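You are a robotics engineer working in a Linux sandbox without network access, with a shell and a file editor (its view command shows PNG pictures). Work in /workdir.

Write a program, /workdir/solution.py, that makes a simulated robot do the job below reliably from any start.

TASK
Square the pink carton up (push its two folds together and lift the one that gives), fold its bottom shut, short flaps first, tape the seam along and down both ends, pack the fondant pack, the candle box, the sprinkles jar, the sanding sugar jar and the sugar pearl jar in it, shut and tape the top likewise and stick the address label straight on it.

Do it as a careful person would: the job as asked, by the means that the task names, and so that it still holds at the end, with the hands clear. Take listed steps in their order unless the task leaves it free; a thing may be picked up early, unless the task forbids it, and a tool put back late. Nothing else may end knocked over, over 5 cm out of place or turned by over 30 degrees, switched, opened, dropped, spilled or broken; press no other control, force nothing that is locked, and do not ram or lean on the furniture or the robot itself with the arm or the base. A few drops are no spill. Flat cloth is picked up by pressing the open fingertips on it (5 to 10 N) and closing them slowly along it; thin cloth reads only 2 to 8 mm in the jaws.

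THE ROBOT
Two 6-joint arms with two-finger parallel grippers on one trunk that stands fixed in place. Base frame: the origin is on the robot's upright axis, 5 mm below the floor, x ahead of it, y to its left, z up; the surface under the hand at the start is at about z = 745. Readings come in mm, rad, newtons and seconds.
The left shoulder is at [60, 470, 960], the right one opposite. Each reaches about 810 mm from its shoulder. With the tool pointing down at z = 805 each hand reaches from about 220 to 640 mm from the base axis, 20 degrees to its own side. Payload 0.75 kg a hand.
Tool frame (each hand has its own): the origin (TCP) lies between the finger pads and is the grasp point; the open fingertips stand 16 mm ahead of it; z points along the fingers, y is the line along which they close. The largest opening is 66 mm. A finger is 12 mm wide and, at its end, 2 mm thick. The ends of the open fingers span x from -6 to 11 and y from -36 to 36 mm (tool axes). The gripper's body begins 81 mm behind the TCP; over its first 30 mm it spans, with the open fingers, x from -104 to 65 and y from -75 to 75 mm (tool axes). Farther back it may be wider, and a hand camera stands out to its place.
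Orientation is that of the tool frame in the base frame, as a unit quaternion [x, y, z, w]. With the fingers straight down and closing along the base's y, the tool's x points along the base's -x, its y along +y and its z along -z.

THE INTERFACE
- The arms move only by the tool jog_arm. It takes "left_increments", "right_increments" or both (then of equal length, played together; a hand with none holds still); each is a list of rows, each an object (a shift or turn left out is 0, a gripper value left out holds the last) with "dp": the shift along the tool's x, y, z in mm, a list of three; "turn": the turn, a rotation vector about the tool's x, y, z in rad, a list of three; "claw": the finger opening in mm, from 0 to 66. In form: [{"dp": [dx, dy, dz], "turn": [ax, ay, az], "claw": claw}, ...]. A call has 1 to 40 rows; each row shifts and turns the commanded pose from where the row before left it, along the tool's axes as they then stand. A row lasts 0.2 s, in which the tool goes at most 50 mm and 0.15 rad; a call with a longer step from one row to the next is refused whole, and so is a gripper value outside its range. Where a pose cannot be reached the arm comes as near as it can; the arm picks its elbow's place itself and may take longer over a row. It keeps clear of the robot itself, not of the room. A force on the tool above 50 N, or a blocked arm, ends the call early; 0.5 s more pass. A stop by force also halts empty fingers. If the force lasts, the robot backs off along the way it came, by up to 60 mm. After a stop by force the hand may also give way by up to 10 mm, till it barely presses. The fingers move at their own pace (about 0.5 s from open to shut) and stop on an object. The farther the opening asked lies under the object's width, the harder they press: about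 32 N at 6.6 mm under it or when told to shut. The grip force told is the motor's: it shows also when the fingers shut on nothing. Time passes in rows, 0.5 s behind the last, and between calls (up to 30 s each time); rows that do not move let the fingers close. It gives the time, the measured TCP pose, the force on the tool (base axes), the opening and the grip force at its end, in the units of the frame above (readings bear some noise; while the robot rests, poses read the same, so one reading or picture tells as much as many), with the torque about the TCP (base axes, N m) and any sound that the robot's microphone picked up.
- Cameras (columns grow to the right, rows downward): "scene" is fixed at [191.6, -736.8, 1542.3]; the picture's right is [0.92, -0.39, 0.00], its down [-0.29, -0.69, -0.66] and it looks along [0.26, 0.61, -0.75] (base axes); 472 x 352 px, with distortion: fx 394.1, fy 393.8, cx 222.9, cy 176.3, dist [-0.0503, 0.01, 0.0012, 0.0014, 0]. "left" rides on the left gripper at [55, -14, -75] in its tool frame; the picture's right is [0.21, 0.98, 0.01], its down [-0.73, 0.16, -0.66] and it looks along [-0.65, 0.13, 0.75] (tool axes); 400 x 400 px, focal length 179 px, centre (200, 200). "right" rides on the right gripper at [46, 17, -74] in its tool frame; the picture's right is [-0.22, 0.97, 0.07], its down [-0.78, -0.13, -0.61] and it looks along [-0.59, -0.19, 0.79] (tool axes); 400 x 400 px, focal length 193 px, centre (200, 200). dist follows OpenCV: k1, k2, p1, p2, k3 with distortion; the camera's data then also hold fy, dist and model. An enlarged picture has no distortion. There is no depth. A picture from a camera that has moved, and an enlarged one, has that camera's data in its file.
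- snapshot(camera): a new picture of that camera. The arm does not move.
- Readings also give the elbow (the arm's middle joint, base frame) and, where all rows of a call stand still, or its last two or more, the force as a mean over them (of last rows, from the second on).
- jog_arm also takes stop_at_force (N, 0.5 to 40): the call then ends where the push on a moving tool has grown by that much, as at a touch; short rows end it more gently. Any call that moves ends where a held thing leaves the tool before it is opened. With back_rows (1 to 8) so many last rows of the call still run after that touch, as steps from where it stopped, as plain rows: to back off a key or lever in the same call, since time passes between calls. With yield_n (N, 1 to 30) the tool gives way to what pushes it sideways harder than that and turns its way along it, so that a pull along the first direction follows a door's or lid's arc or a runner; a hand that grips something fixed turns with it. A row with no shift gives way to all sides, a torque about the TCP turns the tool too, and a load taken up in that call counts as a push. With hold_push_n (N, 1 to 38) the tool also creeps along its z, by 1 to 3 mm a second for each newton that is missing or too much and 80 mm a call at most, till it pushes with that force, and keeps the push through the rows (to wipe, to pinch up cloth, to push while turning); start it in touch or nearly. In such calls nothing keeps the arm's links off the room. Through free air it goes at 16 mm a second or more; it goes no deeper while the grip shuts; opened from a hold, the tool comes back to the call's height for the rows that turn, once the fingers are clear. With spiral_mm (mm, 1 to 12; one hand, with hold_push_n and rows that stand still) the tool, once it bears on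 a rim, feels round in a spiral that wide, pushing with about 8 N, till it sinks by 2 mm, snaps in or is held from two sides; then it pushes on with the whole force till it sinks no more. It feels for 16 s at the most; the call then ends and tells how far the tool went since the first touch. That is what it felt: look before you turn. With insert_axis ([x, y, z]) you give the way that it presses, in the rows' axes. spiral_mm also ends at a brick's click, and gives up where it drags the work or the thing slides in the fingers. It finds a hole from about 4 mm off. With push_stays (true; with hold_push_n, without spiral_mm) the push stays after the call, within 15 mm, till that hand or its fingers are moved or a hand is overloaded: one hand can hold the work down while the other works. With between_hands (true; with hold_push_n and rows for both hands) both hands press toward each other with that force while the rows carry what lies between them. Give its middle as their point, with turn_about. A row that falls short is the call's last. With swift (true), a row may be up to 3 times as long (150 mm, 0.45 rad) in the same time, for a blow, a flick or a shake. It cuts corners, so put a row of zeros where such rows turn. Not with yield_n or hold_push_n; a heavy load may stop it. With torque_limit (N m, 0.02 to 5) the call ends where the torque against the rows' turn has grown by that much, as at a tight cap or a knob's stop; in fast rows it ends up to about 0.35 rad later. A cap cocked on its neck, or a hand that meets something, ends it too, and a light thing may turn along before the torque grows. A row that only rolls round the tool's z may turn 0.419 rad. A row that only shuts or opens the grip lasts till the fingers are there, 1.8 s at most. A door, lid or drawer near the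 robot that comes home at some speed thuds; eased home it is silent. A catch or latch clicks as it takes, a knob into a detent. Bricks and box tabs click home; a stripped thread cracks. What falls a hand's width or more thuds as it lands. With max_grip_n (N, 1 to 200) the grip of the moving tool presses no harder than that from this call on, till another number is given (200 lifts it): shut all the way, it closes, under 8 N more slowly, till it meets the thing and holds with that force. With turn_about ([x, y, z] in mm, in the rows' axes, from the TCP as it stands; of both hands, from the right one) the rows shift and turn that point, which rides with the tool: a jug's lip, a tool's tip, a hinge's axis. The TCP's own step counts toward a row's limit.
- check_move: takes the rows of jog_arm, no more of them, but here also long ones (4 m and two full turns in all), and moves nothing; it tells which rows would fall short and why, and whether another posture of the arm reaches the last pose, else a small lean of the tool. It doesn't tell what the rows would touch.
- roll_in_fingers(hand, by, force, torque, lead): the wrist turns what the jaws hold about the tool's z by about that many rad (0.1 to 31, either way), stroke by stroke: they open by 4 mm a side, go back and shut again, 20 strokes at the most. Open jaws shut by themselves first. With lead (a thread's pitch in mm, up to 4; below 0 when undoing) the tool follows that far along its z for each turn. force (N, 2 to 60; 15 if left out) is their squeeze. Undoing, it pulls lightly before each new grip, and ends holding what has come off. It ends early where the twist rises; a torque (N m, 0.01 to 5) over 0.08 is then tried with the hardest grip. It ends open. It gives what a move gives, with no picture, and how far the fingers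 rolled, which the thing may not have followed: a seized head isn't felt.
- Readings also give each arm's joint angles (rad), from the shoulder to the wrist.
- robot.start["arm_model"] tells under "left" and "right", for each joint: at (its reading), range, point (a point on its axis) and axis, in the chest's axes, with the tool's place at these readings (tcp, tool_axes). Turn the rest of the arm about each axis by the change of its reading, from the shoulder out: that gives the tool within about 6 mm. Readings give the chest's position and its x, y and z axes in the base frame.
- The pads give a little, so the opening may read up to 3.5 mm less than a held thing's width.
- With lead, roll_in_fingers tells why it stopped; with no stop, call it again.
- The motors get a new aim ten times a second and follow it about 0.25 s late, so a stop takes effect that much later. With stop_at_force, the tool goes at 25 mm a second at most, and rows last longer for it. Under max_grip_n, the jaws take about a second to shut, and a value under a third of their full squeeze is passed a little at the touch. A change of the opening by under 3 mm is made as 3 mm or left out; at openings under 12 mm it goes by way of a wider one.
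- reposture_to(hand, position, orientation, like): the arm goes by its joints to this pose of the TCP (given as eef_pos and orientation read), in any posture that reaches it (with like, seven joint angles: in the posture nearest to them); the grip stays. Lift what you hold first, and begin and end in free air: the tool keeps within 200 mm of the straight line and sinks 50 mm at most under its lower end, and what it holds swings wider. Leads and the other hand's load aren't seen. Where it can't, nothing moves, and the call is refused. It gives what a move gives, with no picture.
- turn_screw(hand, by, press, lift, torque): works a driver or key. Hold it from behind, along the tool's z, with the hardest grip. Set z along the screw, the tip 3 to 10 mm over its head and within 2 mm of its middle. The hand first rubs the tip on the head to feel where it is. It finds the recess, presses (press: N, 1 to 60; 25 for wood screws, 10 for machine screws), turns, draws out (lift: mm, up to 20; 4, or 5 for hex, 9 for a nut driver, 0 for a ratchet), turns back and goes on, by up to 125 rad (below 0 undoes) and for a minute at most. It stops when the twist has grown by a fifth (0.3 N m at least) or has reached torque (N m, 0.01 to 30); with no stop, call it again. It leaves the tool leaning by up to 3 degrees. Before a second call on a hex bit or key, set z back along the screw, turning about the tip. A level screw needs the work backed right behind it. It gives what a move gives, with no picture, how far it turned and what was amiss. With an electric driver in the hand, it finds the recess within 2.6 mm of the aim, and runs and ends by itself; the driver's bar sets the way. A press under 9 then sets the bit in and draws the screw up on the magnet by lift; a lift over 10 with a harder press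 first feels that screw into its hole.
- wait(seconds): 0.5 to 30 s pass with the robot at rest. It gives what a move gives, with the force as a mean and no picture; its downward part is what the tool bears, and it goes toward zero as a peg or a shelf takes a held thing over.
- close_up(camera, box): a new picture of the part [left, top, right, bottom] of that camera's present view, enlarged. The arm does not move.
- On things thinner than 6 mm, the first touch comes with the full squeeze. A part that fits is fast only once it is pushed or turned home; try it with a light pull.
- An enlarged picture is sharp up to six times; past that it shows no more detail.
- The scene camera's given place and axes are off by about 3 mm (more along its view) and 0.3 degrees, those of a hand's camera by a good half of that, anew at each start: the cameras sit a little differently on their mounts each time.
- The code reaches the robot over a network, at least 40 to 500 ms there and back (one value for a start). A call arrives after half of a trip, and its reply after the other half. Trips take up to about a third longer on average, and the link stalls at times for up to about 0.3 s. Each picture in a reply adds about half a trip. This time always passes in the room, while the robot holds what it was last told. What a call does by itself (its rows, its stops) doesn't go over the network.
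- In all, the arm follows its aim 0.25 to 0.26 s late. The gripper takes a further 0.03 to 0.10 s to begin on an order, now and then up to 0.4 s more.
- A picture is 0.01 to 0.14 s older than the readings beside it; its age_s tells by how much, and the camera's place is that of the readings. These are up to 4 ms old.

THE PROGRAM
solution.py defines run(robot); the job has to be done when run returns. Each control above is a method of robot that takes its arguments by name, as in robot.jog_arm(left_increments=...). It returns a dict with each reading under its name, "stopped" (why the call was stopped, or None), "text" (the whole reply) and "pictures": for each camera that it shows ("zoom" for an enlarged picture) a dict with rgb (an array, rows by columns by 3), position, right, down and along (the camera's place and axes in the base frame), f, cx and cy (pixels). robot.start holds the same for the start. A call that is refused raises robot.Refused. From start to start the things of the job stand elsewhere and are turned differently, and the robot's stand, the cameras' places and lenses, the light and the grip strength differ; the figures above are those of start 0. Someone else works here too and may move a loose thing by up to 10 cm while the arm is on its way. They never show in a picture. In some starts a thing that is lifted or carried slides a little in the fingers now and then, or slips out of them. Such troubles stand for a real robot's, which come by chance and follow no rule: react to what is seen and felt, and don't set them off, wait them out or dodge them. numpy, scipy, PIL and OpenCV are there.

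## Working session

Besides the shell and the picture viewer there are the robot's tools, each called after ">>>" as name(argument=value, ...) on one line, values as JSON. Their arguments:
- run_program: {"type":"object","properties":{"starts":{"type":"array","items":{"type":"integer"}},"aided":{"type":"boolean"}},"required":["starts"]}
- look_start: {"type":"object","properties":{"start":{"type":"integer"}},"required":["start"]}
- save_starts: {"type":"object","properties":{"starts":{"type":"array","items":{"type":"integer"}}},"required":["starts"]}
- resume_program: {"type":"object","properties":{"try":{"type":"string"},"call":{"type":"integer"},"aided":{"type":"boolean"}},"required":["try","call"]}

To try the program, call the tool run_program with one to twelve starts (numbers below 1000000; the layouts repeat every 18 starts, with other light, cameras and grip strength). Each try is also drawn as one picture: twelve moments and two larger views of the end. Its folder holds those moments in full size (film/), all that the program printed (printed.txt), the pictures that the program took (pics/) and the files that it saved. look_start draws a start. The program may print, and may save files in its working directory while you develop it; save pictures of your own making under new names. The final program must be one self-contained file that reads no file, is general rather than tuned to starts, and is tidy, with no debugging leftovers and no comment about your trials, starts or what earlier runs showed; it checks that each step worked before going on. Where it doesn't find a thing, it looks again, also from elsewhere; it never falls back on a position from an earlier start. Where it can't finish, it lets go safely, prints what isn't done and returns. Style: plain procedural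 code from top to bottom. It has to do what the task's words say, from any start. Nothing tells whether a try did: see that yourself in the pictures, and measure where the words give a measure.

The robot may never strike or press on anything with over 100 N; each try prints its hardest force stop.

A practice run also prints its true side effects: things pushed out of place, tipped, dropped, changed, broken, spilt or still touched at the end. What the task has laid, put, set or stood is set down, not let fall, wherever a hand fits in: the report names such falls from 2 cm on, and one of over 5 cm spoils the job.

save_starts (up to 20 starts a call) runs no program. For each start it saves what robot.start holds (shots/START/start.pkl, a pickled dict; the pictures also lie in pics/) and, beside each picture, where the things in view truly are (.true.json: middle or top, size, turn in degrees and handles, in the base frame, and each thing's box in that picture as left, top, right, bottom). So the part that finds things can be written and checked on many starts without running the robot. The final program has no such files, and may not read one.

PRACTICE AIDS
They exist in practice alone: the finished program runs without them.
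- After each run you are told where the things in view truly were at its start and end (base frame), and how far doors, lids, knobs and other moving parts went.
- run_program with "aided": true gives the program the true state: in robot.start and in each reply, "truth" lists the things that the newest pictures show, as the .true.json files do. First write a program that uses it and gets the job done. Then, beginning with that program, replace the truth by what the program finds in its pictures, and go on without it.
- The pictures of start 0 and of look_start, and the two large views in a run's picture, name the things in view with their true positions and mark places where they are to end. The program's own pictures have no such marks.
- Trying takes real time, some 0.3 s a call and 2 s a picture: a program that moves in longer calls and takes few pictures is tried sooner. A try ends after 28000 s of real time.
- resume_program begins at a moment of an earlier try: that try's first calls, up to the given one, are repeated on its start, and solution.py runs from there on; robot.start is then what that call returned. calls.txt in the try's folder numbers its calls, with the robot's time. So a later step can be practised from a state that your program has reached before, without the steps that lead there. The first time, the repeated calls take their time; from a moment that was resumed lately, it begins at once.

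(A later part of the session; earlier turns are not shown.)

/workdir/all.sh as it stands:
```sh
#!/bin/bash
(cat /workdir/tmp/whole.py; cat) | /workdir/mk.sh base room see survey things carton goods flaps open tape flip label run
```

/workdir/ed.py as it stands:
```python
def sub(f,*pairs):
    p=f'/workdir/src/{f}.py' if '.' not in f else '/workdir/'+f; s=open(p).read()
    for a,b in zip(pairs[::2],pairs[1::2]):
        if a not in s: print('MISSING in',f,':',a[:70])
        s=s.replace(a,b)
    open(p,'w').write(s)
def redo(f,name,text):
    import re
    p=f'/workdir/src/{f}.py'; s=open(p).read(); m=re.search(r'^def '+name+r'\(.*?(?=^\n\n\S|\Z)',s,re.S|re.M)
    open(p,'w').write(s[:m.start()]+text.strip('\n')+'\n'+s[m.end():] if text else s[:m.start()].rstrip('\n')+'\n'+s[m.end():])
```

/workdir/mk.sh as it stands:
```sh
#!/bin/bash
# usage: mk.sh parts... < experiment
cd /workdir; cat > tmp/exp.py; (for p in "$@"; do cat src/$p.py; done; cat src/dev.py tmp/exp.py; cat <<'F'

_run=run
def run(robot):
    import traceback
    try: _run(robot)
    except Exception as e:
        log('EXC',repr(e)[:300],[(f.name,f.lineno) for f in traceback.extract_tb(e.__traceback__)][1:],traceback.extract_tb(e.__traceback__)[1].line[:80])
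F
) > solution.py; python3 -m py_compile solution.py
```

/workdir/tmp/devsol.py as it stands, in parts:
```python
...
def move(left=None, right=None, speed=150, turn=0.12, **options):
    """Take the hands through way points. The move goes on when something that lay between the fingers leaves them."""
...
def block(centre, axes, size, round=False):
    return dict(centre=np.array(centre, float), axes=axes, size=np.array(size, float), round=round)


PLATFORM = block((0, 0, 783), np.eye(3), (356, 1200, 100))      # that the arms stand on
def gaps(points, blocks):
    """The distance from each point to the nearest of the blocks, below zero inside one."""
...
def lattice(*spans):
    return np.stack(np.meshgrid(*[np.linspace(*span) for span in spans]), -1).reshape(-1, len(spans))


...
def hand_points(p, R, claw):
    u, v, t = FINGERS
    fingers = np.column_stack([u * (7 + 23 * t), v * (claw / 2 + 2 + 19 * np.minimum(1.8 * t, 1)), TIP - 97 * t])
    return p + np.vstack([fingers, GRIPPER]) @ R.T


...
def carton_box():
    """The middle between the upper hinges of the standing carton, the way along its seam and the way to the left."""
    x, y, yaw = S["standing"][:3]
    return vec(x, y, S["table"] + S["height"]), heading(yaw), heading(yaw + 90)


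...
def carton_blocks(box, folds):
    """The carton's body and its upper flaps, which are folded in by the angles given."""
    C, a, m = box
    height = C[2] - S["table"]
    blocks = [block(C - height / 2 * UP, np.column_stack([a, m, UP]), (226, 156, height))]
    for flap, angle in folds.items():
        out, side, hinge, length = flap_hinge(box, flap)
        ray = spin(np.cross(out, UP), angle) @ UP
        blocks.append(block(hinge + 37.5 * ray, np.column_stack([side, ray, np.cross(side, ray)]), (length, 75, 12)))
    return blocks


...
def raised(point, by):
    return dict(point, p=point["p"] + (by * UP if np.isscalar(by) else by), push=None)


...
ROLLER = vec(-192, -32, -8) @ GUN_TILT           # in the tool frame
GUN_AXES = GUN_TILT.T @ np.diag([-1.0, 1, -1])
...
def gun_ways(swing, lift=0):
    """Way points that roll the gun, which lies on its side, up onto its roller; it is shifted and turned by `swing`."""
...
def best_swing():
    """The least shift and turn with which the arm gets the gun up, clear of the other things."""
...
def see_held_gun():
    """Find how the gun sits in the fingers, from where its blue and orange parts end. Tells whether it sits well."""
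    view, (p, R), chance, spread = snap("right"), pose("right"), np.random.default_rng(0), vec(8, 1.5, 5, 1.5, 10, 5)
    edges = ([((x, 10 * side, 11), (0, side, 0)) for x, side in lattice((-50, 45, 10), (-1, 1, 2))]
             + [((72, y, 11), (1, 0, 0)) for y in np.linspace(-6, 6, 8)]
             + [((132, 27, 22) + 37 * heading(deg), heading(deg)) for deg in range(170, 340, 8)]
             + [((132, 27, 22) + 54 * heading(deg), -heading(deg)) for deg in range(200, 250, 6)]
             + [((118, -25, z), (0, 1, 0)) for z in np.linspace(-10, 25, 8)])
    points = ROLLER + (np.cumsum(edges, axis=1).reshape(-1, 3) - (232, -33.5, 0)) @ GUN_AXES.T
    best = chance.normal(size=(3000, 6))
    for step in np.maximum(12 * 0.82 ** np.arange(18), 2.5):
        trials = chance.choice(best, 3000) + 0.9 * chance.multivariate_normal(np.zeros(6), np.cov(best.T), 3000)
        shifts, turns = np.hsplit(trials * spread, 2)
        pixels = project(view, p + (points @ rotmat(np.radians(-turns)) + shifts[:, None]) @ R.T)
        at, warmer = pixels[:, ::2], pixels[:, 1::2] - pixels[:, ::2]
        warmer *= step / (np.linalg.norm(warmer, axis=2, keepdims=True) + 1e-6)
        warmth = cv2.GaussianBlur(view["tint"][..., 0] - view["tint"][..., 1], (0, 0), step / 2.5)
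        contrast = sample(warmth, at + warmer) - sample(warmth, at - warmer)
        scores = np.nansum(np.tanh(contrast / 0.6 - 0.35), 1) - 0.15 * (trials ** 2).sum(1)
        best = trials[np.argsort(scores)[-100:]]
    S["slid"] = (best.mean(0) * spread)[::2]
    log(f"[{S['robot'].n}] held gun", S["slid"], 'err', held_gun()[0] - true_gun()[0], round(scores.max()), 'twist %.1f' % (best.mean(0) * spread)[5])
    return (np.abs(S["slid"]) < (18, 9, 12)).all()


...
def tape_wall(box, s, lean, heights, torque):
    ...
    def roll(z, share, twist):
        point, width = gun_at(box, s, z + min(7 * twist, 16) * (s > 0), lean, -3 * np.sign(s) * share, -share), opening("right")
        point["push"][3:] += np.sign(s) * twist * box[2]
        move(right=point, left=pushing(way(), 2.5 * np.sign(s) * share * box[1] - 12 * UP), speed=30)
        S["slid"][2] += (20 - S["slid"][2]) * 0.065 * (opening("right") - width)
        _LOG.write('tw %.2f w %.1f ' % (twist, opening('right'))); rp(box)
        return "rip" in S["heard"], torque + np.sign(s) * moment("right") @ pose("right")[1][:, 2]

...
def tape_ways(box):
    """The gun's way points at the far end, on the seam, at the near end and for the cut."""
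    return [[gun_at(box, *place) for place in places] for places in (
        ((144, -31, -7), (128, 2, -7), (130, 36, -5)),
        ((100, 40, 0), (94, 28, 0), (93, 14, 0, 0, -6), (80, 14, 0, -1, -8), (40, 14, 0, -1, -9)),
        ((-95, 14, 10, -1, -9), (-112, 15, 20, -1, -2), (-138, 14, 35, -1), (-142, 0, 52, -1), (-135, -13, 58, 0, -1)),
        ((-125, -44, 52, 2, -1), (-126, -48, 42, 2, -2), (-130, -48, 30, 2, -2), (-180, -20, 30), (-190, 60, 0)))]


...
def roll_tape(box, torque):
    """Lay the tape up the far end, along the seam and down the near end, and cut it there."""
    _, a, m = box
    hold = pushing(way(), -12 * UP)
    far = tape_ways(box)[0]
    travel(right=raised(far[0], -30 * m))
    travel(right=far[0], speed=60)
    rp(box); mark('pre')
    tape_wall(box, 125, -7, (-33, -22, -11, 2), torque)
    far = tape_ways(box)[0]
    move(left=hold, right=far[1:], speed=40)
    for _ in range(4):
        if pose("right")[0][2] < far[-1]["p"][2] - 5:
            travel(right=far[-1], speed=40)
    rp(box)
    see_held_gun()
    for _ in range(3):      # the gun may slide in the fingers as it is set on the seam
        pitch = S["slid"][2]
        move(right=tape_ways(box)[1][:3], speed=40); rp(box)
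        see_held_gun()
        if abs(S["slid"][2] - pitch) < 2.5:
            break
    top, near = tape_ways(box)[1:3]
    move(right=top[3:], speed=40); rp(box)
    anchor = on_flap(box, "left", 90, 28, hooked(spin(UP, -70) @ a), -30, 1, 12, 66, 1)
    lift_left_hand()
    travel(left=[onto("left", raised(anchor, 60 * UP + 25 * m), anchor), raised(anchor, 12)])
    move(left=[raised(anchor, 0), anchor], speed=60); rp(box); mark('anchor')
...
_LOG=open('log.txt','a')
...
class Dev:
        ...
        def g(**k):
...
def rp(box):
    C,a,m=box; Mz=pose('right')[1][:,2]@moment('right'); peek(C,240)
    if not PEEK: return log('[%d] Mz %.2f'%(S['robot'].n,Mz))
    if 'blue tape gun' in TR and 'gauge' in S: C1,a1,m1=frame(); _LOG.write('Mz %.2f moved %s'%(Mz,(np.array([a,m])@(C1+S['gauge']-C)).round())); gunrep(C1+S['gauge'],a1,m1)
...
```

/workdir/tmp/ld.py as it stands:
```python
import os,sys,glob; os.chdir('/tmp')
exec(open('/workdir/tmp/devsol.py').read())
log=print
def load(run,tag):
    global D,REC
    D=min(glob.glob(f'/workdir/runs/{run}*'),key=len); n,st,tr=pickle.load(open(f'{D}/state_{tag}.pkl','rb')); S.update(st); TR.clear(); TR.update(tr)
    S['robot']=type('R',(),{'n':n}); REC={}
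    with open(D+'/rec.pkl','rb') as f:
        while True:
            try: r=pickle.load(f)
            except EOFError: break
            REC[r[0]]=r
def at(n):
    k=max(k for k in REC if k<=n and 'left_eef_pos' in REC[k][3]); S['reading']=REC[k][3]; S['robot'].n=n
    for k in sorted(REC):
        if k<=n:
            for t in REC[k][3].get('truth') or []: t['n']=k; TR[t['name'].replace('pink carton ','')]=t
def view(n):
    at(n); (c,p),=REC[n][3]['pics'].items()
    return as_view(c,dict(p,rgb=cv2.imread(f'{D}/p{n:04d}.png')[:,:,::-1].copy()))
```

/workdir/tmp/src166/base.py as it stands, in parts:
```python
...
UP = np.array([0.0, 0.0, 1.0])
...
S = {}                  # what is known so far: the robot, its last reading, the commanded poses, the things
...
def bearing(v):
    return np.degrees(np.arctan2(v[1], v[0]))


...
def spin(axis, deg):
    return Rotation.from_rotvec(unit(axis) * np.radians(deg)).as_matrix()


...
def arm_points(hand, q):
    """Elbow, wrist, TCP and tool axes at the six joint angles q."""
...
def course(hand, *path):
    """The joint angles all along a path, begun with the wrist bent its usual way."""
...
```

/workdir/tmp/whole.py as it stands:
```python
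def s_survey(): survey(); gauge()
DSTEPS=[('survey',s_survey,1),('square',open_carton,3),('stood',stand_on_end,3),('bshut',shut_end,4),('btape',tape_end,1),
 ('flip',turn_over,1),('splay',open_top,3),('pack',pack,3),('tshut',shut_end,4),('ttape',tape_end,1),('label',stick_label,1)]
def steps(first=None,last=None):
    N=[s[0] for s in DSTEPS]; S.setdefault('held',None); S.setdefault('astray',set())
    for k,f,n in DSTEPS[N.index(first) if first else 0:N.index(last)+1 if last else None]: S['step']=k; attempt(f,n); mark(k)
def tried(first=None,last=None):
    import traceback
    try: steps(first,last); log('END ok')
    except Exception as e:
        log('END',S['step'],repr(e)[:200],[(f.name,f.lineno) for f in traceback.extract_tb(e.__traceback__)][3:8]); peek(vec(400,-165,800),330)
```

```bash
cd /workdir && grep -n "def arm_points" -A16 src/base.py; grep -n "^HAND\|^TIP\|UPPER\b" src/base.py | head -4; cat > tmp/sw.py <<'EOF'
exec(open('/workdir/tmp/ld.py').read())
np.set_printoptions(precision=0,suppress=True,linewidth=160)
for run in sys.argv[1:]:
    load(run,'bshut'); box=C,a,m=carton_box(); B=[block(C-S['height']/2*UP,spin(UP,bearing(a)),(226,156,S['height']))]; F=np.array([a,m,UP])
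    ways=gun_ways(best_swing()); qs=list(course('right',*ways,raised(ways[-1],115))); n=len(qs)
    for i,q in enumerate(qs):
        e,w,p,R=arm_points('right',q); P=hand_points(p,R,20); g=gaps(P,B)
        if i%4==0: print(i,'hand %.0f'%g.min(),R.T@(P[g.argmin()]-p),F@(P[g.argmin()]-C),'tcp',F@(p-C),'wrist',F@(w-C),'elbow',F@(e-C),100*q)
    for k in range(150,160):
        if k in REC and 'right_eef_pos' in REC[k][3]: r=REC[k][3]; print(k,REC[k][1],r['time'],r['right_eef_pos'],r['left_eef_pos'],r['left_wrist_force'],r.get('heard'),r['stopped'])
EOF
python3 tmp/sw.py 171_start150; grep -h -B0 -A12 "^swing" runs/1[345]*/log.txt 2>/dev/null | grep -E "^swing|Mz -0.[012]. moved" | cut -c1-60 | grep -B1 moved | grep -v '^--' | paste - - | sed 's/roller.*//' | sort | uniq | head -60
```

```text
87:def arm_points(hand, q):
88-    """Elbow, wrist, TCP and tool axes at the six joint angles q."""
89-    R = about(2, q[0]) @ about(1, q[1])
90-    elbow = vec(60, -470, 960) + R @ vec(59.55, 0, 300)
91-    R = R @ about(1, q[2] - np.pi / 2)
92-    wrist = elbow + FOREARM * R[:, 0]
93-    R = R @ about(0, q[3]) @ about(1, q[4]) @ about(0, q[5])
94-    M = MIRROR if hand == "left" else np.eye(3)
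95-    return *(np.array([elbow, wrist, wrist + HAND * R[:, 0]]) @ M + S["base"][hand]), M @ R @ TOOL_AT_ZERO @ M
96-
97-
98-def joints_for(hand, p, R, near):
99-    """The joint angles nearest to `near` for a pose, whatever their range; None beyond the arm's length."""
100-    p = p - S["base"][hand]
101-    if hand == "left":
102-        p, R = MIRROR @ p, MIRROR @ R @ MIRROR
103-    w = p - HAND * R[:, 2] - vec(60, -470, 960)
7:HANDS = ("left", "right")
10:TIP = 16.0              # the fingertips stand this far ahead of the TCP
swing 52.42598208749075 [  0. 150. -75.]
0 hand 115 [-25.  75. -81.] [ 201. -152.  -85.] tcp [ 222. -241. -152.] wrist [ 268. -190.   35.] elbow [  14. -288.  162.] [  7.  98. 103. -15. 145. -42.]
4 hand 118 [ 25.  75. -81.] [ 200. -158.  -24.] tcp [ 211. -206. -126.] wrist [ 311. -213.   47.] elbow [  33. -300.  120.] [  1. 112.  70.  19. 181. -24.]
8 hand 112 [ 7. 12. 16.] [ 186. -163. -109.] tcp [ 202. -176. -107.] wrist [ 314. -250.   41.] elbow [  36. -319.  131.] [ -6. 109.  79.  53. 179.  -8.]
12 hand 86 [ 7. 12. 16.] [ 182. -130.  -88.] tcp [ 193. -148.  -91.] wrist [ 285. -284.   24.] elbow [  26. -335.  166.] [-10.  96. 110.  86. 158.  -6.]
16 hand 66 [  7. -12.  16.] [ 170. -110.  -90.] tcp [ 184. -119.  -77.] wrist [ 228. -300.   -5.] elbow [  10. -341.  198.] [-12.  85. 147. 126. 136. -24.]
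20 hand 51 [ 11. -18.  -0.] [160. -97. -71.] tcp [177. -97. -60.] wrist [ 165. -296.  -43.] elbow [   3. -332.  207.] [ -8.  81. 175. 176. 134. -52.]
24 hand 45 [ 15. -23. -16.] [ 149. -105.  -26.] tcp [177. -97. -13.] wrist [ 135. -287.  -59.] elbow [   1. -323.  207.] [ -4.  81. 185. 210. 157. -49.]
28 hand 78 [-25. -75. -81.] [ 138. -151.   11.] tcp [177. -97. 102.] wrist [ 135. -287.   56.] elbow [ -60. -339.  278.] [ -4.  50. 191. 209. 144. -26.]
152 jog_arm 269.9 [557.9, -469.1, 805.2] [308.4, -124.1, 906.2] [0.3, 1.8, 15.6] None None
153 jog_arm 272.3 [558.9, -468.9, 757.9] [308.6, -124.0, 906.2] [0.2, 1.4, 16.5] None None
154 jog_arm 279.0 [547.0, -306.2, 990.0] [315.2, -120.5, 906.7] [0.2, 2.6, 15.9] None None
155 jog_arm 281.7 [567.1, -338.4, 1075.1] [315.2, -120.5, 906.7] [-0.5, 3.0, 17.0] None None
157 jog_arm 283.8 [592.7, -237.5, 1052.8] [315.1, -120.5, 906.7] [0.5, 2.9, 16.2] None None
158 jog_arm 285.1 [605.7, -213.6, 1053.2] [315.1, -120.6, 906.7] [0.2, 3.9, 16.3] None None
Mz -0.01 moved [-0. -1.]   
Mz -0.04 moved [-1. -0.]   
Mz -0.05 moved [-0.  1.]   
Mz -0.05 moved [1. 0.]   
Mz -0.06 moved [-0. -2.]   
Mz -0.06 moved [-1.  1.]   
Mz -0.06 moved [-1. -0.]   
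Mz -0.06 moved [-2. -4.]   
Mz -0.07 moved [ 0. -0.]   
Mz -0.07 moved [-0.  0.]   
Mz -0.07 moved [-0. -1.]   
Mz -0.07 moved [-1.  1.]   
Mz -0.07 moved [0. 0.]   
Mz -0.08 moved [ 0. -1.]   
Mz -0.08 moved [ 6. 13.]   
Mz -0.08 moved [-1. -0.]   
Mz -0.09 moved [-0.  0.]   
Mz -0.09 moved [-0. -1.]   
Mz -0.09 moved [-1.  1.]   
Mz -0.09 moved [0. 0.]   
Mz -0.10 moved [ 0. -0.]   
Mz -0.10 moved [ 0. -1.]   
Mz -0.10 moved [-0.  1.]   
Mz -0.10 moved [-1.  0.]   
Mz -0.10 moved [1. 1.]   
Mz -0.11 moved [-1.  0.]   
Mz -0.11 moved [-2.  0.]   
Mz -0.11 moved [0. 1.]   
Mz -0.12 moved [ 0. -0.]   
Mz -0.12 moved [-2.  0.]   
Mz -0.13 moved [0. 1.]   
Mz -0.23 moved [ 0. -0.]   
Mz -0.26 moved [-0.  0.]   
Mz -0.26 moved [0. 1.]   
Mz -0.27 moved [ 0. -1.]   
Mz -0.27 moved [-1.  0.]   
Mz -0.28 moved [-0. -1.]   
Mz -0.29 moved [1. 0.]   
swing 106.19545522702498 [  0. 150. -75.]	Mz -0.13 moved [-0.  0.]   
swing 106.47321267685331 [  0. 150. -75.]	Mz -0.13 moved [0. 0.]   
swing 106.55431680908708 [  0. 150. -75.]	Mz -0.13 moved [ 0. -2.]   
swing 106.82098887622183 [  0. 150. -75.]	Mz -0.13 moved [ 0. -0.]   
swing 106.82098887622183 [  0. 150. -75.]	Mz -0.14 moved [0. 1.]   
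swing 107.44464894592718 [  0. 150. -75.]	Mz -0.13 moved [-0. -0.]   
swing 127.62171938389571 [100.   0. -45.]	Mz -0.07 moved [0. 0.]   
swing 127.71196361966119 [100.   0. -45.]	Mz -0.09 moved [-0.  0.]   
swing 129.928822655085 [100. 150. -75.]	Mz -0.13 moved [-1.  0.]   
swing 132.0774371992889 [100. 150. -75.]	Mz -0.10 moved [-1.  0.]   
swing 132.88906801669947 [100.   0. -30.]	Mz -0.08 moved [-1. -0.]   
swing 134.72953905610154 [ 50. 150. -60.]	Mz -0.09 moved [-0. -0.]   
swing 135.03771463919492 [  0. -50.   0.]	Mz -0.14 moved [-2.  0.]   
swing 135.56254937403077 [  0. -50.   0.]	Mz -0.10 moved [-1. -1.]   
swing 135.62101174514 [  0. -50.   0.]	Mz -0.07 moved [-1.  0.]   
swing 136.66219516674855 [100. 100. -45.]	Mz -0.09 moved [0. 0.]   
swing 136.907284285349 [100. 100. -45.]	Mz -0.08 moved [-0. -1.]   
swing 140.12623795375555 [ 50. 150. -60.]	Mz -0.11 moved [0. 1.]   
swing 140.24834826403546 [100.  50. -45.]	Mz -0.09 moved [-0.  0.]   
swing 140.40504571506486 [ 50. 100. -45.]	Mz -0.08 moved [ 0. -0.]   
swing 140.48653348082553 [ 50. 100. -45.]	Mz -0.09 moved [ 1. -1.]   
swing 140.48712162627615 [100.  50. -45.]	Mz -0.10 moved [ 1. -0.]   
```

```bash
cd /workdir && grep -n "best_swing\|GUN_POINTS" src/*.py | cut -c1-150; grep -n "def gun_faces" -A12 src/things.py; cat > tmp/sw2.py <<'EOF'
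exec(open('/workdir/tmp/ld.py').read())
np.set_printoptions(precision=0,suppress=True,linewidth=160)
log=lambda *a:None
OLD=GUN_POINTS; HANDLE=ROLLER+lattice((-302,-202,5),(23,44,2),(-11,11,2))@GUN_AXES.T
done=set()
for f in sorted(glob.glob('/workdir/runs/1[4-7]*/state_bshut.pkl'))[::-1]:
    k=int(f.split('start')[1].split('/')[0].split('_')[0])%18
    if k in done: continue
    done.add(k); S.update(pickle.load(open(f,'rb'))[1]); out=f'{k} {S["seen"]["gun"][:3]} work {S["work"][0]:.0f}'
    others=[S["things"]["leaflet"], PLATFORM, block(S["work"], spin(UP, S["yaw"]), (230, 170, 360))]
    for GUN_POINTS in (OLD,np.vstack([OLD,HANDLE])):
        s=best_swing(); ways=gun_ways(s)
        out+=f' | {s} room {[int(min(gaps(np.vstack([hand_points(w["p"], w["R"], 20),w["p"]+np.vstack([OLD,HANDLE])@w["R"].T]),[o]).min() for w in ways)) for o in others]} roll {np.linalg.norm((ways[0]["p"]+ways[0]["R"]@ROLLER-ways[-1]["p"]-ways[-1]["R"]@ROLLER)):.0f}'
    print(out,flush=True)
EOF
python3 tmp/sw2.py
```

```text
src/tape.py:8:GUN_POINTS = ROLLER + np.vstack([lattice((-154, -46, 3), (6, 114, 3), (-28, 28, 2)),
src/tape.py:24:def best_swing():
src/tape.py:32:            room = min(gaps(np.vstack([hand_points(w["p"], w["R"], 20), w["p"] + GUN_POINTS @ w["R"].T]), others).min() for w in ways)
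src/tape.py:42:        before, S["swing"] = S["seen"]["gun"], best_swing()
src/tape.py:132:        if ((leaflet["centre"] - far["p"] - GUN_POINTS @ far["R"].T) @ leaflet["axes"][:, 0]).min() > -10:
6 [ 517. -491.   30.] work 415 | [  0. 150. -75.] room [63, 239, -26] roll 100 | [-50. 100. -45.] room [83, 227, 72] roll 113
5 [ 371. -604.  -19.] work 415 | [100.   0. -30.] room [117, 128, 267] roll 19 | [100.   0. -30.] room [117, 128, 267] roll 19
17 [ 374. -528.  -28.] work 415 | [ 50. -50.   0.] room [194, 134, 214] roll 17 | [ 50. -50.   0.] room [194, 134, 214] roll 17
2 [ 394. -471.  -41.] work 415 | [ 50. -50.   0.] room [167, 161, 170] roll 26 | [ 50. -50.   0.] room [167, 161, 170] roll 26
8 [ 410. -624.  -40.] work 415 | [  0. -50.   0.] room [154, 174, 321] roll 40 | [  0. -50.   0.] room [154, 174, 321] roll 40
3 [ 447. -683.   55.] work 415 | [  0. 150. -75.] room [110, 187, 181] roll 47 | [  0. 150. -75.] room [110, 187, 181] roll 47
1 [ 465. -516.  -55.] work 415 | [ 50. -50. -15.] room [163, 191, 190] roll 17 | [ 50. -50. -15.] room [163, 191, 190] roll 17
13 [ 497. -604.   11.] work 423 | [  0. 150. -60.] room [95, 214, 93] roll 127 | [  0. 150. -60.] room [95, 214, 93] roll 127
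10 [ 356. -721.   59.] work 395 | [  0. 150. -90.] room [140, 95, 216] roll 74 | [  0. 150. -90.] room [140, 95, 216] roll 74
15 [ 388. -672.   25.] work 415 | [100. 150. -75.] room [78, 165, 149] roll 20 | [100. 150. -75.] room [78, 165, 149] roll 20
14 [ 442. -559.   12.] work 415 | [100. 100. -45.] room [121, 197, 112] roll 24 | [100. 100. -45.] room [121, 197, 112] roll 24
7 [ 318. -563.   -4.] work 415 | [100.  50. -45.] room [139, 74, 179] roll 21 | [100.  50. -45.] room [139, 74, 179] roll 21
4 [ 417. -577.   34.] work 415 | [ 50. 100. -45.] room [76, 178, 128] roll 21 | [ 50. 100. -45.] room [76, 178, 128] roll 21
0 [ 432. -687.   46.] work 415 | [ 50. 150. -60.] room [63, 203, 199] roll 22 | [ 50. 150. -60.] room [63, 203, 199] roll 22
11 [ 380. -609.  -23.] work 415 | [100.   0. -30.] room [139, 138, 268] roll 18 | [100.   0. -30.] room [139, 138, 268] roll 18
9 [ 455. -449.  -15.] work 431 | [100.   0. -30.] room [135, 211, 108] roll 22 | [100.   0. -30.] room [135, 211, 108] roll 22
16 [ 443. -563.  -53.] work 415 | [  0. -50.   0.] room [227, 200, 242] roll 31 | [  0. -50.   0.] room [227, 200, 242] roll 31
12 [ 511. -524.  -22.] work 415 | [100.   0. -45.] room [132, 269, 183] roll 34 | [100.   0. -45.] room [132, 269, 183] roll 34
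```

```bash
cd /workdir && cat > tmp/e.py <<'EOF'
from ed import *
sub('tape','''(-28, 28, 2)),
                                 lattice((0, 14, 2)''','''(-28, 28, 2)), lattice((-302, -202, 5), (23, 44, 2), (-11, 11, 2)),
                                 lattice((0, 14, 2)''',
'''    S["slid"] = (best.mean(0) * spread)[::2]
''','''    S["slid"], S["twisted"] = (best.mean(0) * spread)[::2], best[:, 5].mean() * spread[5]
''',
'''        _LOG.write('tw %.2f''','''        if S["slid"][2] > 5:
            see_held_gun()
        _LOG.write('tw %.2f''',
'''      # the gun may slide in the fingers as it is set on the seam
        pitch = S["slid"][2]
        move(right=tape_ways(box)[1][:3], speed=40); rp(box)
''','''      # the roller of a twisted gun trails, and the gun may slide in the fingers as it is set on the seam
        pitch, trail = S["slid"][2], np.clip(-3.3 * S["twisted"], 0, 17)
        move(right=tape_ways((C - trail * a, a, m))[1][:3], speed=40); rp(box)
''','''    _, a, m = box
    hold = pushing''','''    C, a, m = box
    hold = pushing''',
'''(80, 14, 0, -1, -8)''','''(74, 14, 0, -1, -8)''')
EOF
PYTHONPATH=. python3 tmp/e.py && echo "def run(robot):
    global PEEK
    dev_from(robot,'171_start','bshut'); PEEK=True; tried('btape','btape')" | ./all.sh; cat > tl.sh <<'EOF'
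grep -E "roller|held gun|MARK (pre|anchor)|^tape|wall |RETRY|END|EXC" /workdir/runs/$1*/log.txt | sed 's/.*MARK/MARK/; s/   */ /g; s/\. /  /g; s/lean.*cant/cant/' | cut -c1-130 | head -${2:-60}
EOF
```

```text
(no output)
```

>>> resume_program(try="171_start110", call=192, aided=true)

```text
start 110: the program ran to its end; ended at 977 s after 334 calls; force stops 0; side effects: none; picture: runs/172_start110/film.png
truly, at the start (base frame, mm): fondant pack middle [385.0, 251.0, 756.0], turned -107.0 degrees; pink carton inside top [309.0, -130.0, 818.0], turned -96.0 degrees; candle box middle [335.0, 92.0, 752.0], turned -175.0 degrees; sprinkles jar middle [454.0, 344.0, 773.0], turned 17.0 degrees; sanding sugar jar middle [473.0, 228.0, 773.0], turned 97.0 degrees; sugar pearl jar middle [448.0, 120.0, 773.0], turned -7.0 degrees; address label middle [573.0, 160.0, 815.0], turned -107.0 degrees; pink carton left bottom flap middle [272.0, -91.0, 748.0], turned to 0.0 degrees (shut 90.0, open 0.0); label feeder middle [598.0, 152.0, 777.0], turned -107.0 degrees; pink carton front bottom flap middle [265.0, -126.0, 741.0], turned to 0.0 degrees (shut 90.0, open 0.0); pink carton left wall middle [357.0, -100.0, 748.0], turned to 2.0 degrees (shut 90.0, open 0.0); pink carton left top flap middle [442.0, -108.0, 748.0], turned to 0.0 degrees (shut 90.0, open 0.0); pink carton back bottom flap middle [250.0, -275.0, 751.0], turned to 0.0 degrees (shut 90.0, open 0.0); pink carton front top flap middle [442.0, -143.0, 741.0], turned to 0.0 degrees (shut 90.0, open 0.0); pink carton back wall middle [339.0, -284.0, 751.0], turned to 178.0 degrees (shut 90.0, open 0.0); pink carton right bottom flap middle [251.0, -310.0, 744.0], turned to -0.0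 degrees (shut 90.0, open 0.0)
truly, at the end (base frame, mm): pink carton middle [385.0, -235.0, 866.0], turned -21.0 degrees; fondant pack middle [385.0, 251.0, 756.0], turned -107.0 degrees; pink carton inside top [412.0, -163.0, 911.0], turned -21.0 degrees; candle box middle [347.0, 369.0, 752.0], turned 151.0 degrees; sprinkles jar middle [454.0, 344.0, 773.0], turned 17.0 degrees; sanding sugar jar middle [473.0, 228.0, 773.0], turned 97.0 degrees; sugar pearl jar middle [542.0, 294.0, 773.0], turned -37.0 degrees; pink carton front bottom flap middle [398.0, -199.0, 917.0], turned to 90.3 degrees (shut 90.0, open 0.0); pink carton left bottom flap middle [345.0, -139.0, 913.0], turned to 90.0 degrees (shut 90.0, open 0.0); blue tape gun middle [360.0, -288.0, 767.0], turned 176.0 degrees; pink carton back wall middle [445.0, -93.0, 866.0], turned to 92.5 degrees (shut 90.0, open 0.0); pink carton back bottom flap middle [431.0, -129.0, 917.0], turned to 90.3 degrees (shut 90.0, open 0.0); pink carton left wall middle [310.0, -124.0, 866.0], turned to 87.5 degrees (shut 90.0, open 0.0); pink carton right bottom flap middle [484.0, -189.0, 913.0], turned to 90.0 degrees (shut 90.0, open 0.0); pink carton front top flap middle [384.0, -235.0, 777.0], turned to -0.4 degrees (shut 90.0, open 0.0); pink carton right wall middle [519.0, -203.0, 866.0], turned to 87.5 degrees (shut 90.0, open 0.0)
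truly, parts that move: pink carton left bottom flap turns from 90 (shut) to 0 (open) degrees: 0 at the start, -0.3 to 104.8 on the way, 90 at the end; pink carton front bottom flap turns from 90 (shut) to 0 (open) degrees: 0 at the start, -1.4 to 90.3 on the way, 90.3 at the end; pink carton left wall turns from 90 (shut) to 0 (open) degrees: 2 at the start, 2 to 135 on the way, 87.5 at the end; pink carton left top flap turns from 90 (shut) to 0 (open) degrees: 0 at the start, -0.1 to 0 on the way, -0.1 at the end; pink carton back bottom flap turns from 90 (shut) to 0 (open) degrees: 0 at the start, -1.4 to 90.3 on the way, 90.3 at the end; pink carton front top flap turns from 90 (shut) to 0 (open) degrees: 0 at the start, -0.8 to 5.9 on the way, -0.4 at the end; pink carton back wall turns from 90 (shut) to 0 (open) degrees: 178 at the start, 45 to 178 on the way, 92.5 at the end; pink carton right bottom flap turns from 90 (shut) to 0 (open) degrees: -0 at the start, -0.1 to 153.6 on the way, 90 at the end
```

>>> resume_program(try="171_start132", call=121, aided=true)

```text
start 132: the program ran to its end; ended at 391 s after 121 calls; force stops 0; side effects: none; picture: runs/173_start132/film.png
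truly, at the start (base frame, mm): pink carton middle [432.0, -75.0, 740.0], turned -91.0 degrees; fondant pack middle [306.0, 216.0, 754.0], turned 5.0 degrees; pink carton inside top [387.0, -74.0, 817.0], turned -91.0 degrees; candle box middle [445.0, 246.0, 751.0], turned 86.0 degrees; sprinkles jar middle [333.0, 128.0, 772.0], turned -109.0 degrees; sanding sugar jar middle [458.0, 92.0, 772.0], turned 113.0 degrees; sugar pearl jar middle [368.0, 320.0, 772.0], turned 46.0 degrees; address label middle [582.0, 206.0, 813.0], turned -80.0 degrees; pink carton front bottom flap middle [343.0, -73.0, 740.0], turned to 0.0 degrees (shut 90.0, open 0.0); pink carton left bottom flap middle [348.0, -38.0, 747.0], turned to 0.0 degrees (shut 90.0, open 0.0); pink carton back bottom flap middle [339.0, -223.0, 749.0], turned to 0.0 degrees (shut 90.0, open 0.0); pink carton left wall middle [433.0, -40.0, 747.0], turned to 2.0 degrees (shut 90.0, open 0.0); pink carton back wall middle [428.0, -225.0, 749.0], turned to 178.0 degrees (shut 90.0, open 0.0); label feeder middle [608.0, 210.0, 776.0], turned -80.0 degrees; pink carton left top flap middle [518.0, -42.0, 747.0], turned to 0.0 degrees (shut 90.0, open 0.0); pink carton front top flap middle [521.0, -77.0, 740.0], turned to 0.0 degrees (shut 90.0, open 0.0)
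truly, at the end (base frame, mm): pink carton middle [392.0, -231.0, 865.0], turned -17.0 degrees; fondant pack middle [306.0, 216.0, 754.0], turned 5.0 degrees; pink carton inside top [414.0, -158.0, 909.0], turned -17.0 degrees; candle box middle [445.0, 246.0, 751.0], turned 86.0 degrees; sprinkles jar middle [333.0, 128.0, 772.0], turned -109.0 degrees; sanding sugar jar middle [458.0, 92.0, 772.0], turned 113.0 degrees; sugar pearl jar middle [368.0, 320.0, 772.0], turned 46.0 degrees; address label middle [582.0, 206.0, 813.0], turned -80.0 degrees; pink carton front bottom flap middle [403.0, -195.0, 915.0], turned to 90.2 degrees (shut 90.0, open 0.0); pink carton left bottom flap middle [344.0, -136.0, 912.0], turned to 90.0 degrees (shut 90.0, open 0.0); pink carton back wall middle [436.0, -84.0, 865.0], turned to 89.7 degrees (shut 90.0, open 0.0); pink carton back bottom flap middle [425.0, -120.0, 915.0], turned to 90.3 degrees (shut 90.0, open 0.0); pink carton left wall middle [307.0, -125.0, 865.0], turned to 90.3 degrees (shut 90.0, open 0.0); pink carton right bottom flap middle [484.0, -179.0, 912.0], turned to 90.0 degrees (shut 90.0, open 0.0); pink carton front top flap middle [392.0, -230.0, 776.0], turned to 1.3 degrees (shut 90.0, open 0.0); pink carton back top flap middle [436.0, -85.0, 776.0], turned to 1.3 degrees (shut 90.0, open 0.0)
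truly, parts that move: pink carton front bottom flap turns from 90 (shut) to 0 (open) degrees: 0 at the start, -0.6 to 90.4 on the way, 90.2 at the end; pink carton left bottom flap turns from 90 (shut) to 0 (open) degrees: 0 at the start, 0 to 106.3 on the way, 90 at the end; pink carton back bottom flap turns from 90 (shut) to 0 (open) degrees: 0 at the start, -0.6 to 90.3 on the way, 90.3 at the end; pink carton left wall turns from 90 (shut) to 0 (open) degrees: 2 at the start, 2 to 135 on the way, 90.3 at the end; pink carton back wall turns from 90 (shut) to 0 (open) degrees: 178 at the start, 45 to 178 on the way, 89.7 at the end; pink carton left top flap turns from 90 (shut) to 0 (open) degrees: 0 at the start, 0 to 0 on the way, -0 at the end; pink carton front top flap turns from 90 (shut) to 0 (open) degrees: 0 at the start, 0 to 11 on the way, 1.3 at the end; pink carton back top flap turns from 90 (shut) to 0 (open) degrees: 0 at the start, -8.3 to 2 on the way, 1.3 at the end
```

```bash
cd /workdir && ls -d runs/17[2-9]*; sh tl.sh 172; sh tl.sh 173
```

```text
runs/172_start110
runs/173_start132
[221] held gun [ 2.5 -1.3 1.1] err [ 2.7 -3.4 1.1] 13 twist -0.0
Mz -0.13 moved [-0  1.] roller [147.6 -4  -36.6] in hand [-3  3  -0.] [ 0.6 -21  -0.2] cant 2.2
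MARK pre call 224 t 455.9 13:49:20
Mz -0.40 moved [-0  1.] roller [128.1 -1.7 -43.7] in hand [-3  2  2.] [ -1.1 -20.9 -0.4] cant 2.1
Mz -0.89 moved [-0  1.] roller [128.5 -1  -44.4] in hand [-4  6  2.] [ -1.8 -20.7 -1.9] cant 2.0
Mz -0.75 moved [-0  1.] roller [126.4 -4.4 -32.5] in hand [-3  7  -0.] [ 2.5 -20.7 -1.3] cant 1.8
Mz -0.99 moved [-0  1.] roller [128.9 0.7 -32.1] in hand [-6  15  4.] [ -0.4 -19.8 -4.2] cant 1.4
Mz -0.85 moved [-0  0.] roller [127.1 -2.4 -21.5] in hand [-6  15  3.] [ 1  -19.9 -3.8] cant 1.8
Mz -1.02 moved [-0  0.] roller [127.7 0.6 -20.5] in hand [-7  21  6.] [ -0.6 -19.3 -5.7] cant 1.7
Mz -0.97 moved [-0  0.] roller [127.6 3.3 -18.6] in hand [-9  24  8.] [ -2  -18.7 -6.9] cant 1.5
Mz -1.00 moved [-0  0.] roller [128.2 1  -18.4] in hand [-10  30  9.] [ 0.3 -18.1 -8  ] cant 1.1
Mz -1.01 moved [-0  0.] roller [127.8 -0.7 -17.5] in hand [-10  33  10.] [ 1.6 -17.6 -8.7] cant 0.8
Mz -1.01 moved [-0  0.] roller [128.3 0.5 -16.7] in hand [-11  37  11.] [ -0.5 -17.4 -10.1] cant 1.2
Mz -1.18 moved [-0  0.] roller [126.8 -0.1 -15.8] in hand [-12  40  12.] [ -0.5 -17  -11.1] cant 0.9
Mz -1.05 moved [-0  0.] roller [127.3 -0.4 -3  ] in hand [-12  41  14.] [ -0.8 -16.8 -11.3] cant 1.3
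Mz 0.01 moved [-0  0.] roller [149.1 33.2 19.7] in hand [-22  19  46.] [-4.9 -7.8 -5.6] cant -7.2
[252] held gun [-3.7 -1.5 14.3] err [ 5.4 -19  -1.3] 14 twist -5.5
Mz 0.23 moved [-0  0.] roller [95.1 1.8 16.3] in hand [-20  14  46.] [-4.1 -7.9 -4.1] cant 0.7
[255] held gun [-3.8 -1.4 14  ] err [ 4.1 -15.7 -1.8] 14 twist -4.1
Mz 0.10 moved [-0  0.] roller [58.6 0.9 16.3] in hand [-20  14  46.] [-3.5 -7.7 -4.1] cant 0.9
Mz 0.16 moved [-0  0.] roller [56.1 1  16.5] in hand [-19  12  46.] [-3.8 -7.8 -3.7] cant 1.0
MARK anchor call 261 t 498.2 13:50:33
Mz 0.46 moved [-0  0.] roller [-137.4 21.2 -18.1] in hand [-20  -1  72.] [-6.3 -0.7 0.3] cant -8.0
[266] held gun [-6.1 -0.3 21.1] err [-1  2.4 -5.3] 17 twist 0.6
Mz 0.62 moved [-0  -0.] roller [-127.2 25.6 -16.1] in hand [-19  -3  74.] [-6.9 -0.5 0.9] cant -9.0
[269] held gun [-11  1.9 28.8] err [-7.5 13.7 -1.6] 18 twist 4.2
Mz 0.52 moved [-0  -0.] roller [-129.7 21.2 -19.4] in hand [-17  -14  98.] [-2.3 7.4 4.5] cant -6.1
[272] held gun [-10.3 2.1 31.5] err [-8  17.2 -1.6] 16 twist 5.4
Mz 0.98 moved [-0  -0.] roller [-131.7 3.1 -13.2] in hand [-14  -17  107.] [-0.5 10.6 5.4] cant -2.0
[275] held gun [-11.9 2.9 32.9] err [-9.7 21.6 1.3] 16 twist 6.7
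Mz 1.07 moved [-0  -0.] roller [-132.2 -2.5 -13.2] in hand [-13  -22  110.] [ 0.6 11.7 6.7] cant -0.1
[278] held gun [-16.1 4.8 33.6] err [-15.4 26.8 2.9] 18 twist 8.7
Mz 1.04 moved [-0  -0.] roller [-131.9 -6.1 -12.8] in hand [-11  -27  113.] [-0  12.5 8.6] cant -0.2
RETRY the right arm does not reach [ 142  -125  1036.]
[293] wall 1 ###############...........
[295] wall -1 #####.....................
tape [1.0, 1.0, 1.0, 0.64]
[331] held gun [-16.7 -2.2 -7  ] err [-31.7 59  27.9] 11 twist -0.8
Mz -0.07 moved [-0  0.] roller [78.8 41.6 -2.6] in hand [ -9  -72  25.] [-23.8 -23.1 15.5] cant 2.4
MARK pre call 335 t 640.0 13:53:51
Mz -0.01 moved [-0  -0.] roller [45.3 41.6 -7.2] in hand [ -6  -75  24.] [-21.7 -23  16.6] cant 2.3
Mz -0.25 moved [-0  0.] roller [36.6 41.1 -5.2] in hand [ -6  -74  20.] [-20.6 -23.6 16.5] cant 2.6
Mz -0.56 moved [-0  0.] roller [24.6 34  12.7] in hand [ -6  -71  18.] [-20.7 -23.9 15.6] cant 4.3
Mz -0.65 moved [-0  0.] roller [18.9 34.2 26.2] in hand [ -9  -67  20.] [-23  -23.8 14.1] cant 6.0
Mz -0.98 moved [-0  0.] roller [20.8 34.8 27.4] in hand [-16  -54  22.] [-24  -22.6 10.6] cant 6.3
Mz -0.97 moved [-0  0.] roller [23.8 39.1 28.5] in hand [-24  -43  30.] [-27  -20.3 7.4] cant 7.5
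Mz -1.08 moved [-0  0.] roller [25.6 39.4 28.6] in hand [-29  -32  33.] [-27.1 -18.6 4.9] cant 7.6
Mz -1.21 moved [-0  0.] roller [27.5 40.3 28.2] in hand [-32  -22  36.] [-27.1 -17.2 2.5] cant 7.8
Mz -1.20 moved [-0  0.] roller [24.9 21.9 28.9] in hand [-30  -20  21.] [-10.6 -17.7 3.4] cant -0.5
Mz -1.20 moved [-0  0.] roller [24.9 22.8 29.9] in hand [-31  -16  23.] [-10.8 -17  2.6] cant -0.6
Mz -1.22 moved [-0  0.] roller [24.1 21  30.9] in hand [-32  -13  23.] [ -9.1 -16.6 2.2] cant -1.4
Mz -1.31 moved [-0  0.] roller [25.2 17.4 37.9] in hand [-32  -12  22.] [ -8.1 -16.8 1.7] cant -1.2
Mz -0.54 moved [-0  0.] roller [21.7 17.1 56.3] in hand [-31  -10  21.] [ -7.9 -16.9 1.4] cant -1.6
Mz -1.88 moved [-0  0.] roller [26.5 19.6 63.8] in hand [-37  10  27.] [-10.3 -15  -3.9] cant -1.4
Mz -0.12 moved [ 0  -0.] roller [254.3 7.5 23.5] in hand [-17  125  13.] [171.5 -24.4 25.5] cant 1.7
[366] held gun [-8.4 -3.1 -8.1] err [ 20.4 -125.1 -40.4] 0 twist -18.2
Mz 0.15 moved [ 0  -0.] roller [188.7 26.9 -7.3] in hand [-17  110  -4.] [172  -18.3 32.9] cant 5.9
[369] held gun [-13.3 -2.2 -4.3] err [ 9.8 -109.6 -11.4] 6 twist -13.0
Mz 0.11 moved [ 0  -0.] roller [187.2 16.4 -3.6] in hand [-19  109  2.] [-173.9 16.1 -33.1] cant 1.4
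[372] held gun [-13.5 -2  -4.7] err [ 12.4 -108.8 -18.8] 6 twist -12.7
[150] held gun [6.8 3  1.2] err [ 6.4 -0.4 1.6] 29 twist 0.6
Mz -0.11 moved [ 1  -1.] roller [145.2 -4.3 -37.8] in hand [0  0  4.] [ 1.4 -19.6 0.9] cant 0.6
MARK pre call 153 t 275.2 14:07:46
Mz -0.28 moved [ 1  -1.] roller [127.1 -4.4 -46.9] in hand [-1  5  5.] [ 1.1 -19.1 -0.6] cant 0.6
Mz -0.66 moved [ 1  -1.] roller [127  -1.7 -49.2] in hand [-4  12  6.] [ -0.2 -18.8 -3  ] cant 0.7
Mz -0.64 moved [ 1  -1.] roller [127.6 1.8 -51.2] in hand [-7  25  11.] [ -1.7 -17.5 -6.8] cant 0.5
Mz -0.72 moved [ 1  -1.] roller [127.1 1.7 -47.9] in hand [-9  34  12.] [ 0.4 -16.8 -9.3] cant 0.2
Mz -0.76 moved [ 1  -1.] roller [127.2 2  -42.3] in hand [-9  43  16.] [ 0.5 -15.7 -11.9] cant -0.2
Mz -0.53 moved [ 1  -1.] roller [126.9 4.1 -32.9] in hand [-11  45  20.] [ -3.2 -14.7 -12.6] cant 0.3
[167] held gun [2.9 2.5 6.9] err [ 6.5 -53.8 3.7] 21 twist -14.3
Mz -1.15 moved [ 1  -1.] roller [126.8 2.2 -31.5] in hand [-11  54  22.] [ -0.3 -13.8 -15.2] cant -1.1
[170] held gun [2.2 2.4 7.6] err [ 5.6 -59  3  ] 19 twist -15.4
Mz -1.03 moved [ 1  -1.] roller [127.7 -0.7 -16.1] in hand [-12  59  24.] [ -1.2 -13.4 -16.7] cant 0.7
[173] held gun [2  2.1 7.9] err [ 6  -61.1 2.4] 16 twist -16.2
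Mz -1.11 moved [ 1  -1.] roller [126.6 -1  -15.4] in hand [-12  61  25.] [ -1.8 -12.9 -17.3] cant 0.9
[176] held gun [2  2.2 8.3] err [ 5.8 -62.6 1.6] 15 twist -16.6
Mz -0.97 moved [ 1  -1.] roller [126.5 -1.7 -3.1] in hand [-13  63  27.] [ -3  -12.4 -17.7] cant 1.4
Mz 0.14 moved [ 1  -0.] roller [131  0.5 20.4] in hand [-17  3  28.] [ -0.7 -12.2 -0.2] cant 0.9
[182] held gun [-2  3.1 8.2] err [ 6.5 -2.6 1  ] 30 twist -0.2
Mz 0.31 moved [1  0.] roller [94.1 -2.3 16.1] in hand [-15  -2  24.] [ -0.3 -13.5 1.2] cant 0.1
[185] held gun [-3.4 3.2 7  ] err [3.9 2.3 1.4] 30 twist 1.3
Mz 0.24 moved [1  0.] roller [37.4 -0.5 16.6] in hand [-14  -3  25.] [ -3.6 -13.8 0.9] cant 0.2
Mz 0.22 moved [1  0.] roller [37.4 -1.7 16.4] in hand [-14  -3  25.] [ -0.9 -13.5 1.1] cant -0.1
MARK anchor call 191 t 311.3 14:09:04
Mz 0.47 moved [1  0.] roller [-137  -7.6 -22.2] in hand [-13  -2  23.] [ -0.1 -13.9 1.3] cant 1.1
[196] held gun [-3.1 2.8 6.7] err [ 2.9 7.2 -0.2] 25 twist 2.8
Mz 0.42 moved [1  0.] roller [-128  -7  -22.3] in hand [-13  -7  24.] [ -1.7 -14.1 2.9] cant -0.2
[199] held gun [-3.8 2  7.5] err [ 0.6 15.7 1.6] 24 twist 6.0
Mz 0.77 moved [1  0.] roller [-127.4 -5.3 -28.3] in hand [-12  -16  24.] [ -1  -13.8 5.2] cant -0.1
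[202] held gun [-5.8 2.9 8.4] err [-3.7 27  -0  ] 29 twist 9.1
Mz 0.76 moved [1  0.] roller [-128.1 -3.2 -29.3] in hand [-11  -27  30.] [ -0.8 -12.4 8.7] cant 0.0
[205] held gun [-5.7 2.8 8.8] err [-5  32.2 0.8] 31 twist 10.4
Mz 0.78 moved [1  0.] roller [-128  -5.6 -26.1] in hand [-10  -32  30.] [ -0.3 -12  10.3] cant 0.0
[208] held gun [-5.4 2.7 9.3] err [-7  39.9 0.2] 34 twist 12.5
Mz 0.91 moved [1  0.] roller [-127.9 -4.9 -26  ] in hand [ -8  -39  33.] [ -0.3 -11.4 12.3] cant 0.0
[211] held gun [-5.7 2.5 9.6] err [-7.5 41.8 1.1] 35 twist 12.9
Mz 0.92 moved [1  0.] roller [-127.8 -6  -25.7] in hand [ -8  -42  32.] [ 0.5 -11.3 12.8] cant 1.0
[214] held gun [-6.1 3  9.6] err [-11.3 51.5 -0.9] 32 twist 14.9
Mz 1.09 moved [1  0.] roller [-128.3 -4.4 -26.2] in hand [ -5  -51  35.] [ 1  -10.7 15.9] cant 0.9
[217] held gun [-6.9 3.5 9.6] err [-12  50.7 0.9] 32 twist 15.1
Mz 0.88 moved [1  0.] roller [-127.7 -6.9 -35.7] in hand [ -5  -51  33.] [ 0.9 -11  15.8] cant 1.1
[220] held gun [-5.5 2.7 10.3] err [-12  55.4 -0.4] 30 twist 17.0
Mz 1.20 moved [1  0.] roller [-128.1 -5.1 -36.1] in hand [ -4  -55  36.] [ 1.1 -10.3 17.1] cant 1.2
[223] held gun [-5.8 2.7 10.4] err [-12.7 54.5 1  ] 29 twist 16.9
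Mz 0.89 moved [1  0.] roller [-128  -6.4 -41.7] in hand [ -3  -54  35.] [ 1.9 -10.2 16.9] cant 2.0
[226] held gun [-5.8 2.7 10.4] err [-13.6 56.5 1.2] 29 twist 17.5
Mz 1.18 moved [1  0.] roller [-128.2 -5.6 -51.9] in hand [ -3  -56  35.] [ 2.4 -9.9 17.4] cant 2.1
Mz -0.00 moved [1  0.] roller [-195.2 -1.6 60  ] in hand [-21  -1  36.] [ -1.1 -10.3 1.2] cant -0.2
[239] wall 1 ################..........
[241] wall -1 #################.........
tape [1.0, 1.0, 1.0, 1.0]
END ok
```

```bash
cd /workdir; grep -E "seen gun|\] gun t|^swing|RETRY|END|held gun|^tape" runs/172_start110/log.txt | sed -n '12,60p' | cut -c1-150; grep -h "\] gun t" runs/1[3-7]*/log.txt | sed 's/.* w//' | sort -n | uniq -c | tr '\n' ' '; ls runs/172_start110/p03[0-3]*.png | xargs -n1 basename | tr '\n' ' '
```

```text
RETRY the right arm does not reach [ 142. -125. 1036.]
tape [1.0, 1.0, 1.0, 0.64]
swing 149.9211929753703 [ 50. -50.   0.]
[323] seen gun [ 494. -555.  -25.] err [ 2.6 -2.1 -0.1] sc 0.29 [0.2 0.2] gun 0.49 0.00
swing 148.29749716074045 [100.   0. -30.]
[326] seen gun [ 483. -550.  -25.] err [-9.1  3.6  0.4] sc 0.28 [0.2 0.2] gun 0.36 0.00
[328] gun t=625.7 | r p[ 522 -567  767] e[-1  1  2] F[-11   2   9] M[-1  0  0] w22.1
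[331] held gun [-16.7  -2.2  -7. ] err [-31.7  59.   27.9] 11 twist -0.8
[366] held gun [-8.4 -3.1 -8.1] err [  20.4 -125.1  -40.4] 0 twist -18.2
[369] held gun [-13.3  -2.2  -4.3] err [   9.8 -109.6  -11.4] 6 twist -13.0
[372] held gun [-13.5  -2.   -4.7] err [  12.4 -108.8  -18.8] 6 twist -12.7
tape [1.0, 1.0, 1.0, 0.64]
swing 148.3980777567959 [100.   0. -30.]
[443] seen gun [ 526. -556.  157.] err [-2.1  0.5 -0.3] sc 0.28 [0.2 0.1] gun 0.35 0.00
swing 123.77690622650002 [-50.   0.   0.]
[446] seen gun [ 517. -552.  -23.] err [-11.    3.7  -0.1] sc 0.30 [0.1 0.1] gun 0.64 0.00
swing 97.90114135619625 [ 50.  50. -30.]
[449] seen gun [ 525. -554.  156.] err [-3.2  2.1 -0.6] sc 0.28 [0.2 0.2] gun 0.57 0.00
swing 123.52484941842906 [-50.   0.   0.]
[452] seen gun [ 517. -552.  -23.] err [-10.7   3.8   0.1] sc 0.30 [0.1 0.2] gun 0.65 0.00
swing 98.13093959922672 [ 50.  50. -30.]
[455] seen gun [ 525. -554.  156.] err [-3.2  2.2 -0.6] sc 0.27 [0.2 0.2] gun 0.57 0.00
RETRY the tape gun could not be taken
tape [1.0, 1.0, 1.0, 0.64]
swing 123.4846328065156 [-50.   0.   0.]
[497] seen gun [ 524. -556.  157.] err [-3.5  0.5 -0.2] sc 0.29 [0.1 0.1] gun 0.36 0.00
[499] gun t=926.7 | r p[ 482 -538  763] e[ 0  0 -1] F[3 0 8] M[0 2 0] w21.9
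RETRY a hand was left without the tape gun
[518] seen gun [ 339. -255.  -41.] err [-113.9   56.9  -37.2] sc 0.25 [0.3 0.5] gun 0.22 0.05
RETRY tape_end Failed('the gun is not to be seen') retreat recover_gun search
END btape Failed('the gun is not to be seen') [('tape_end', 2124), ('retreat', 2261), ('recover_gun', 1948), ('search', 909)]
      2 21.4      14 21.6      20 21.7      69 21.8      16 21.9       6 22.0       7 22.1       2 22.2       1 22.3       1 22.6       1 23.1 p0303.png p0304.png p0305.png p0308.png p0309.png p0310.png p0314.png p0317.png p0318.png p0319.png p0322.png p0323.png p0325.png p0326.png p0331.png p0335.png p0337.png p0339.png 
```

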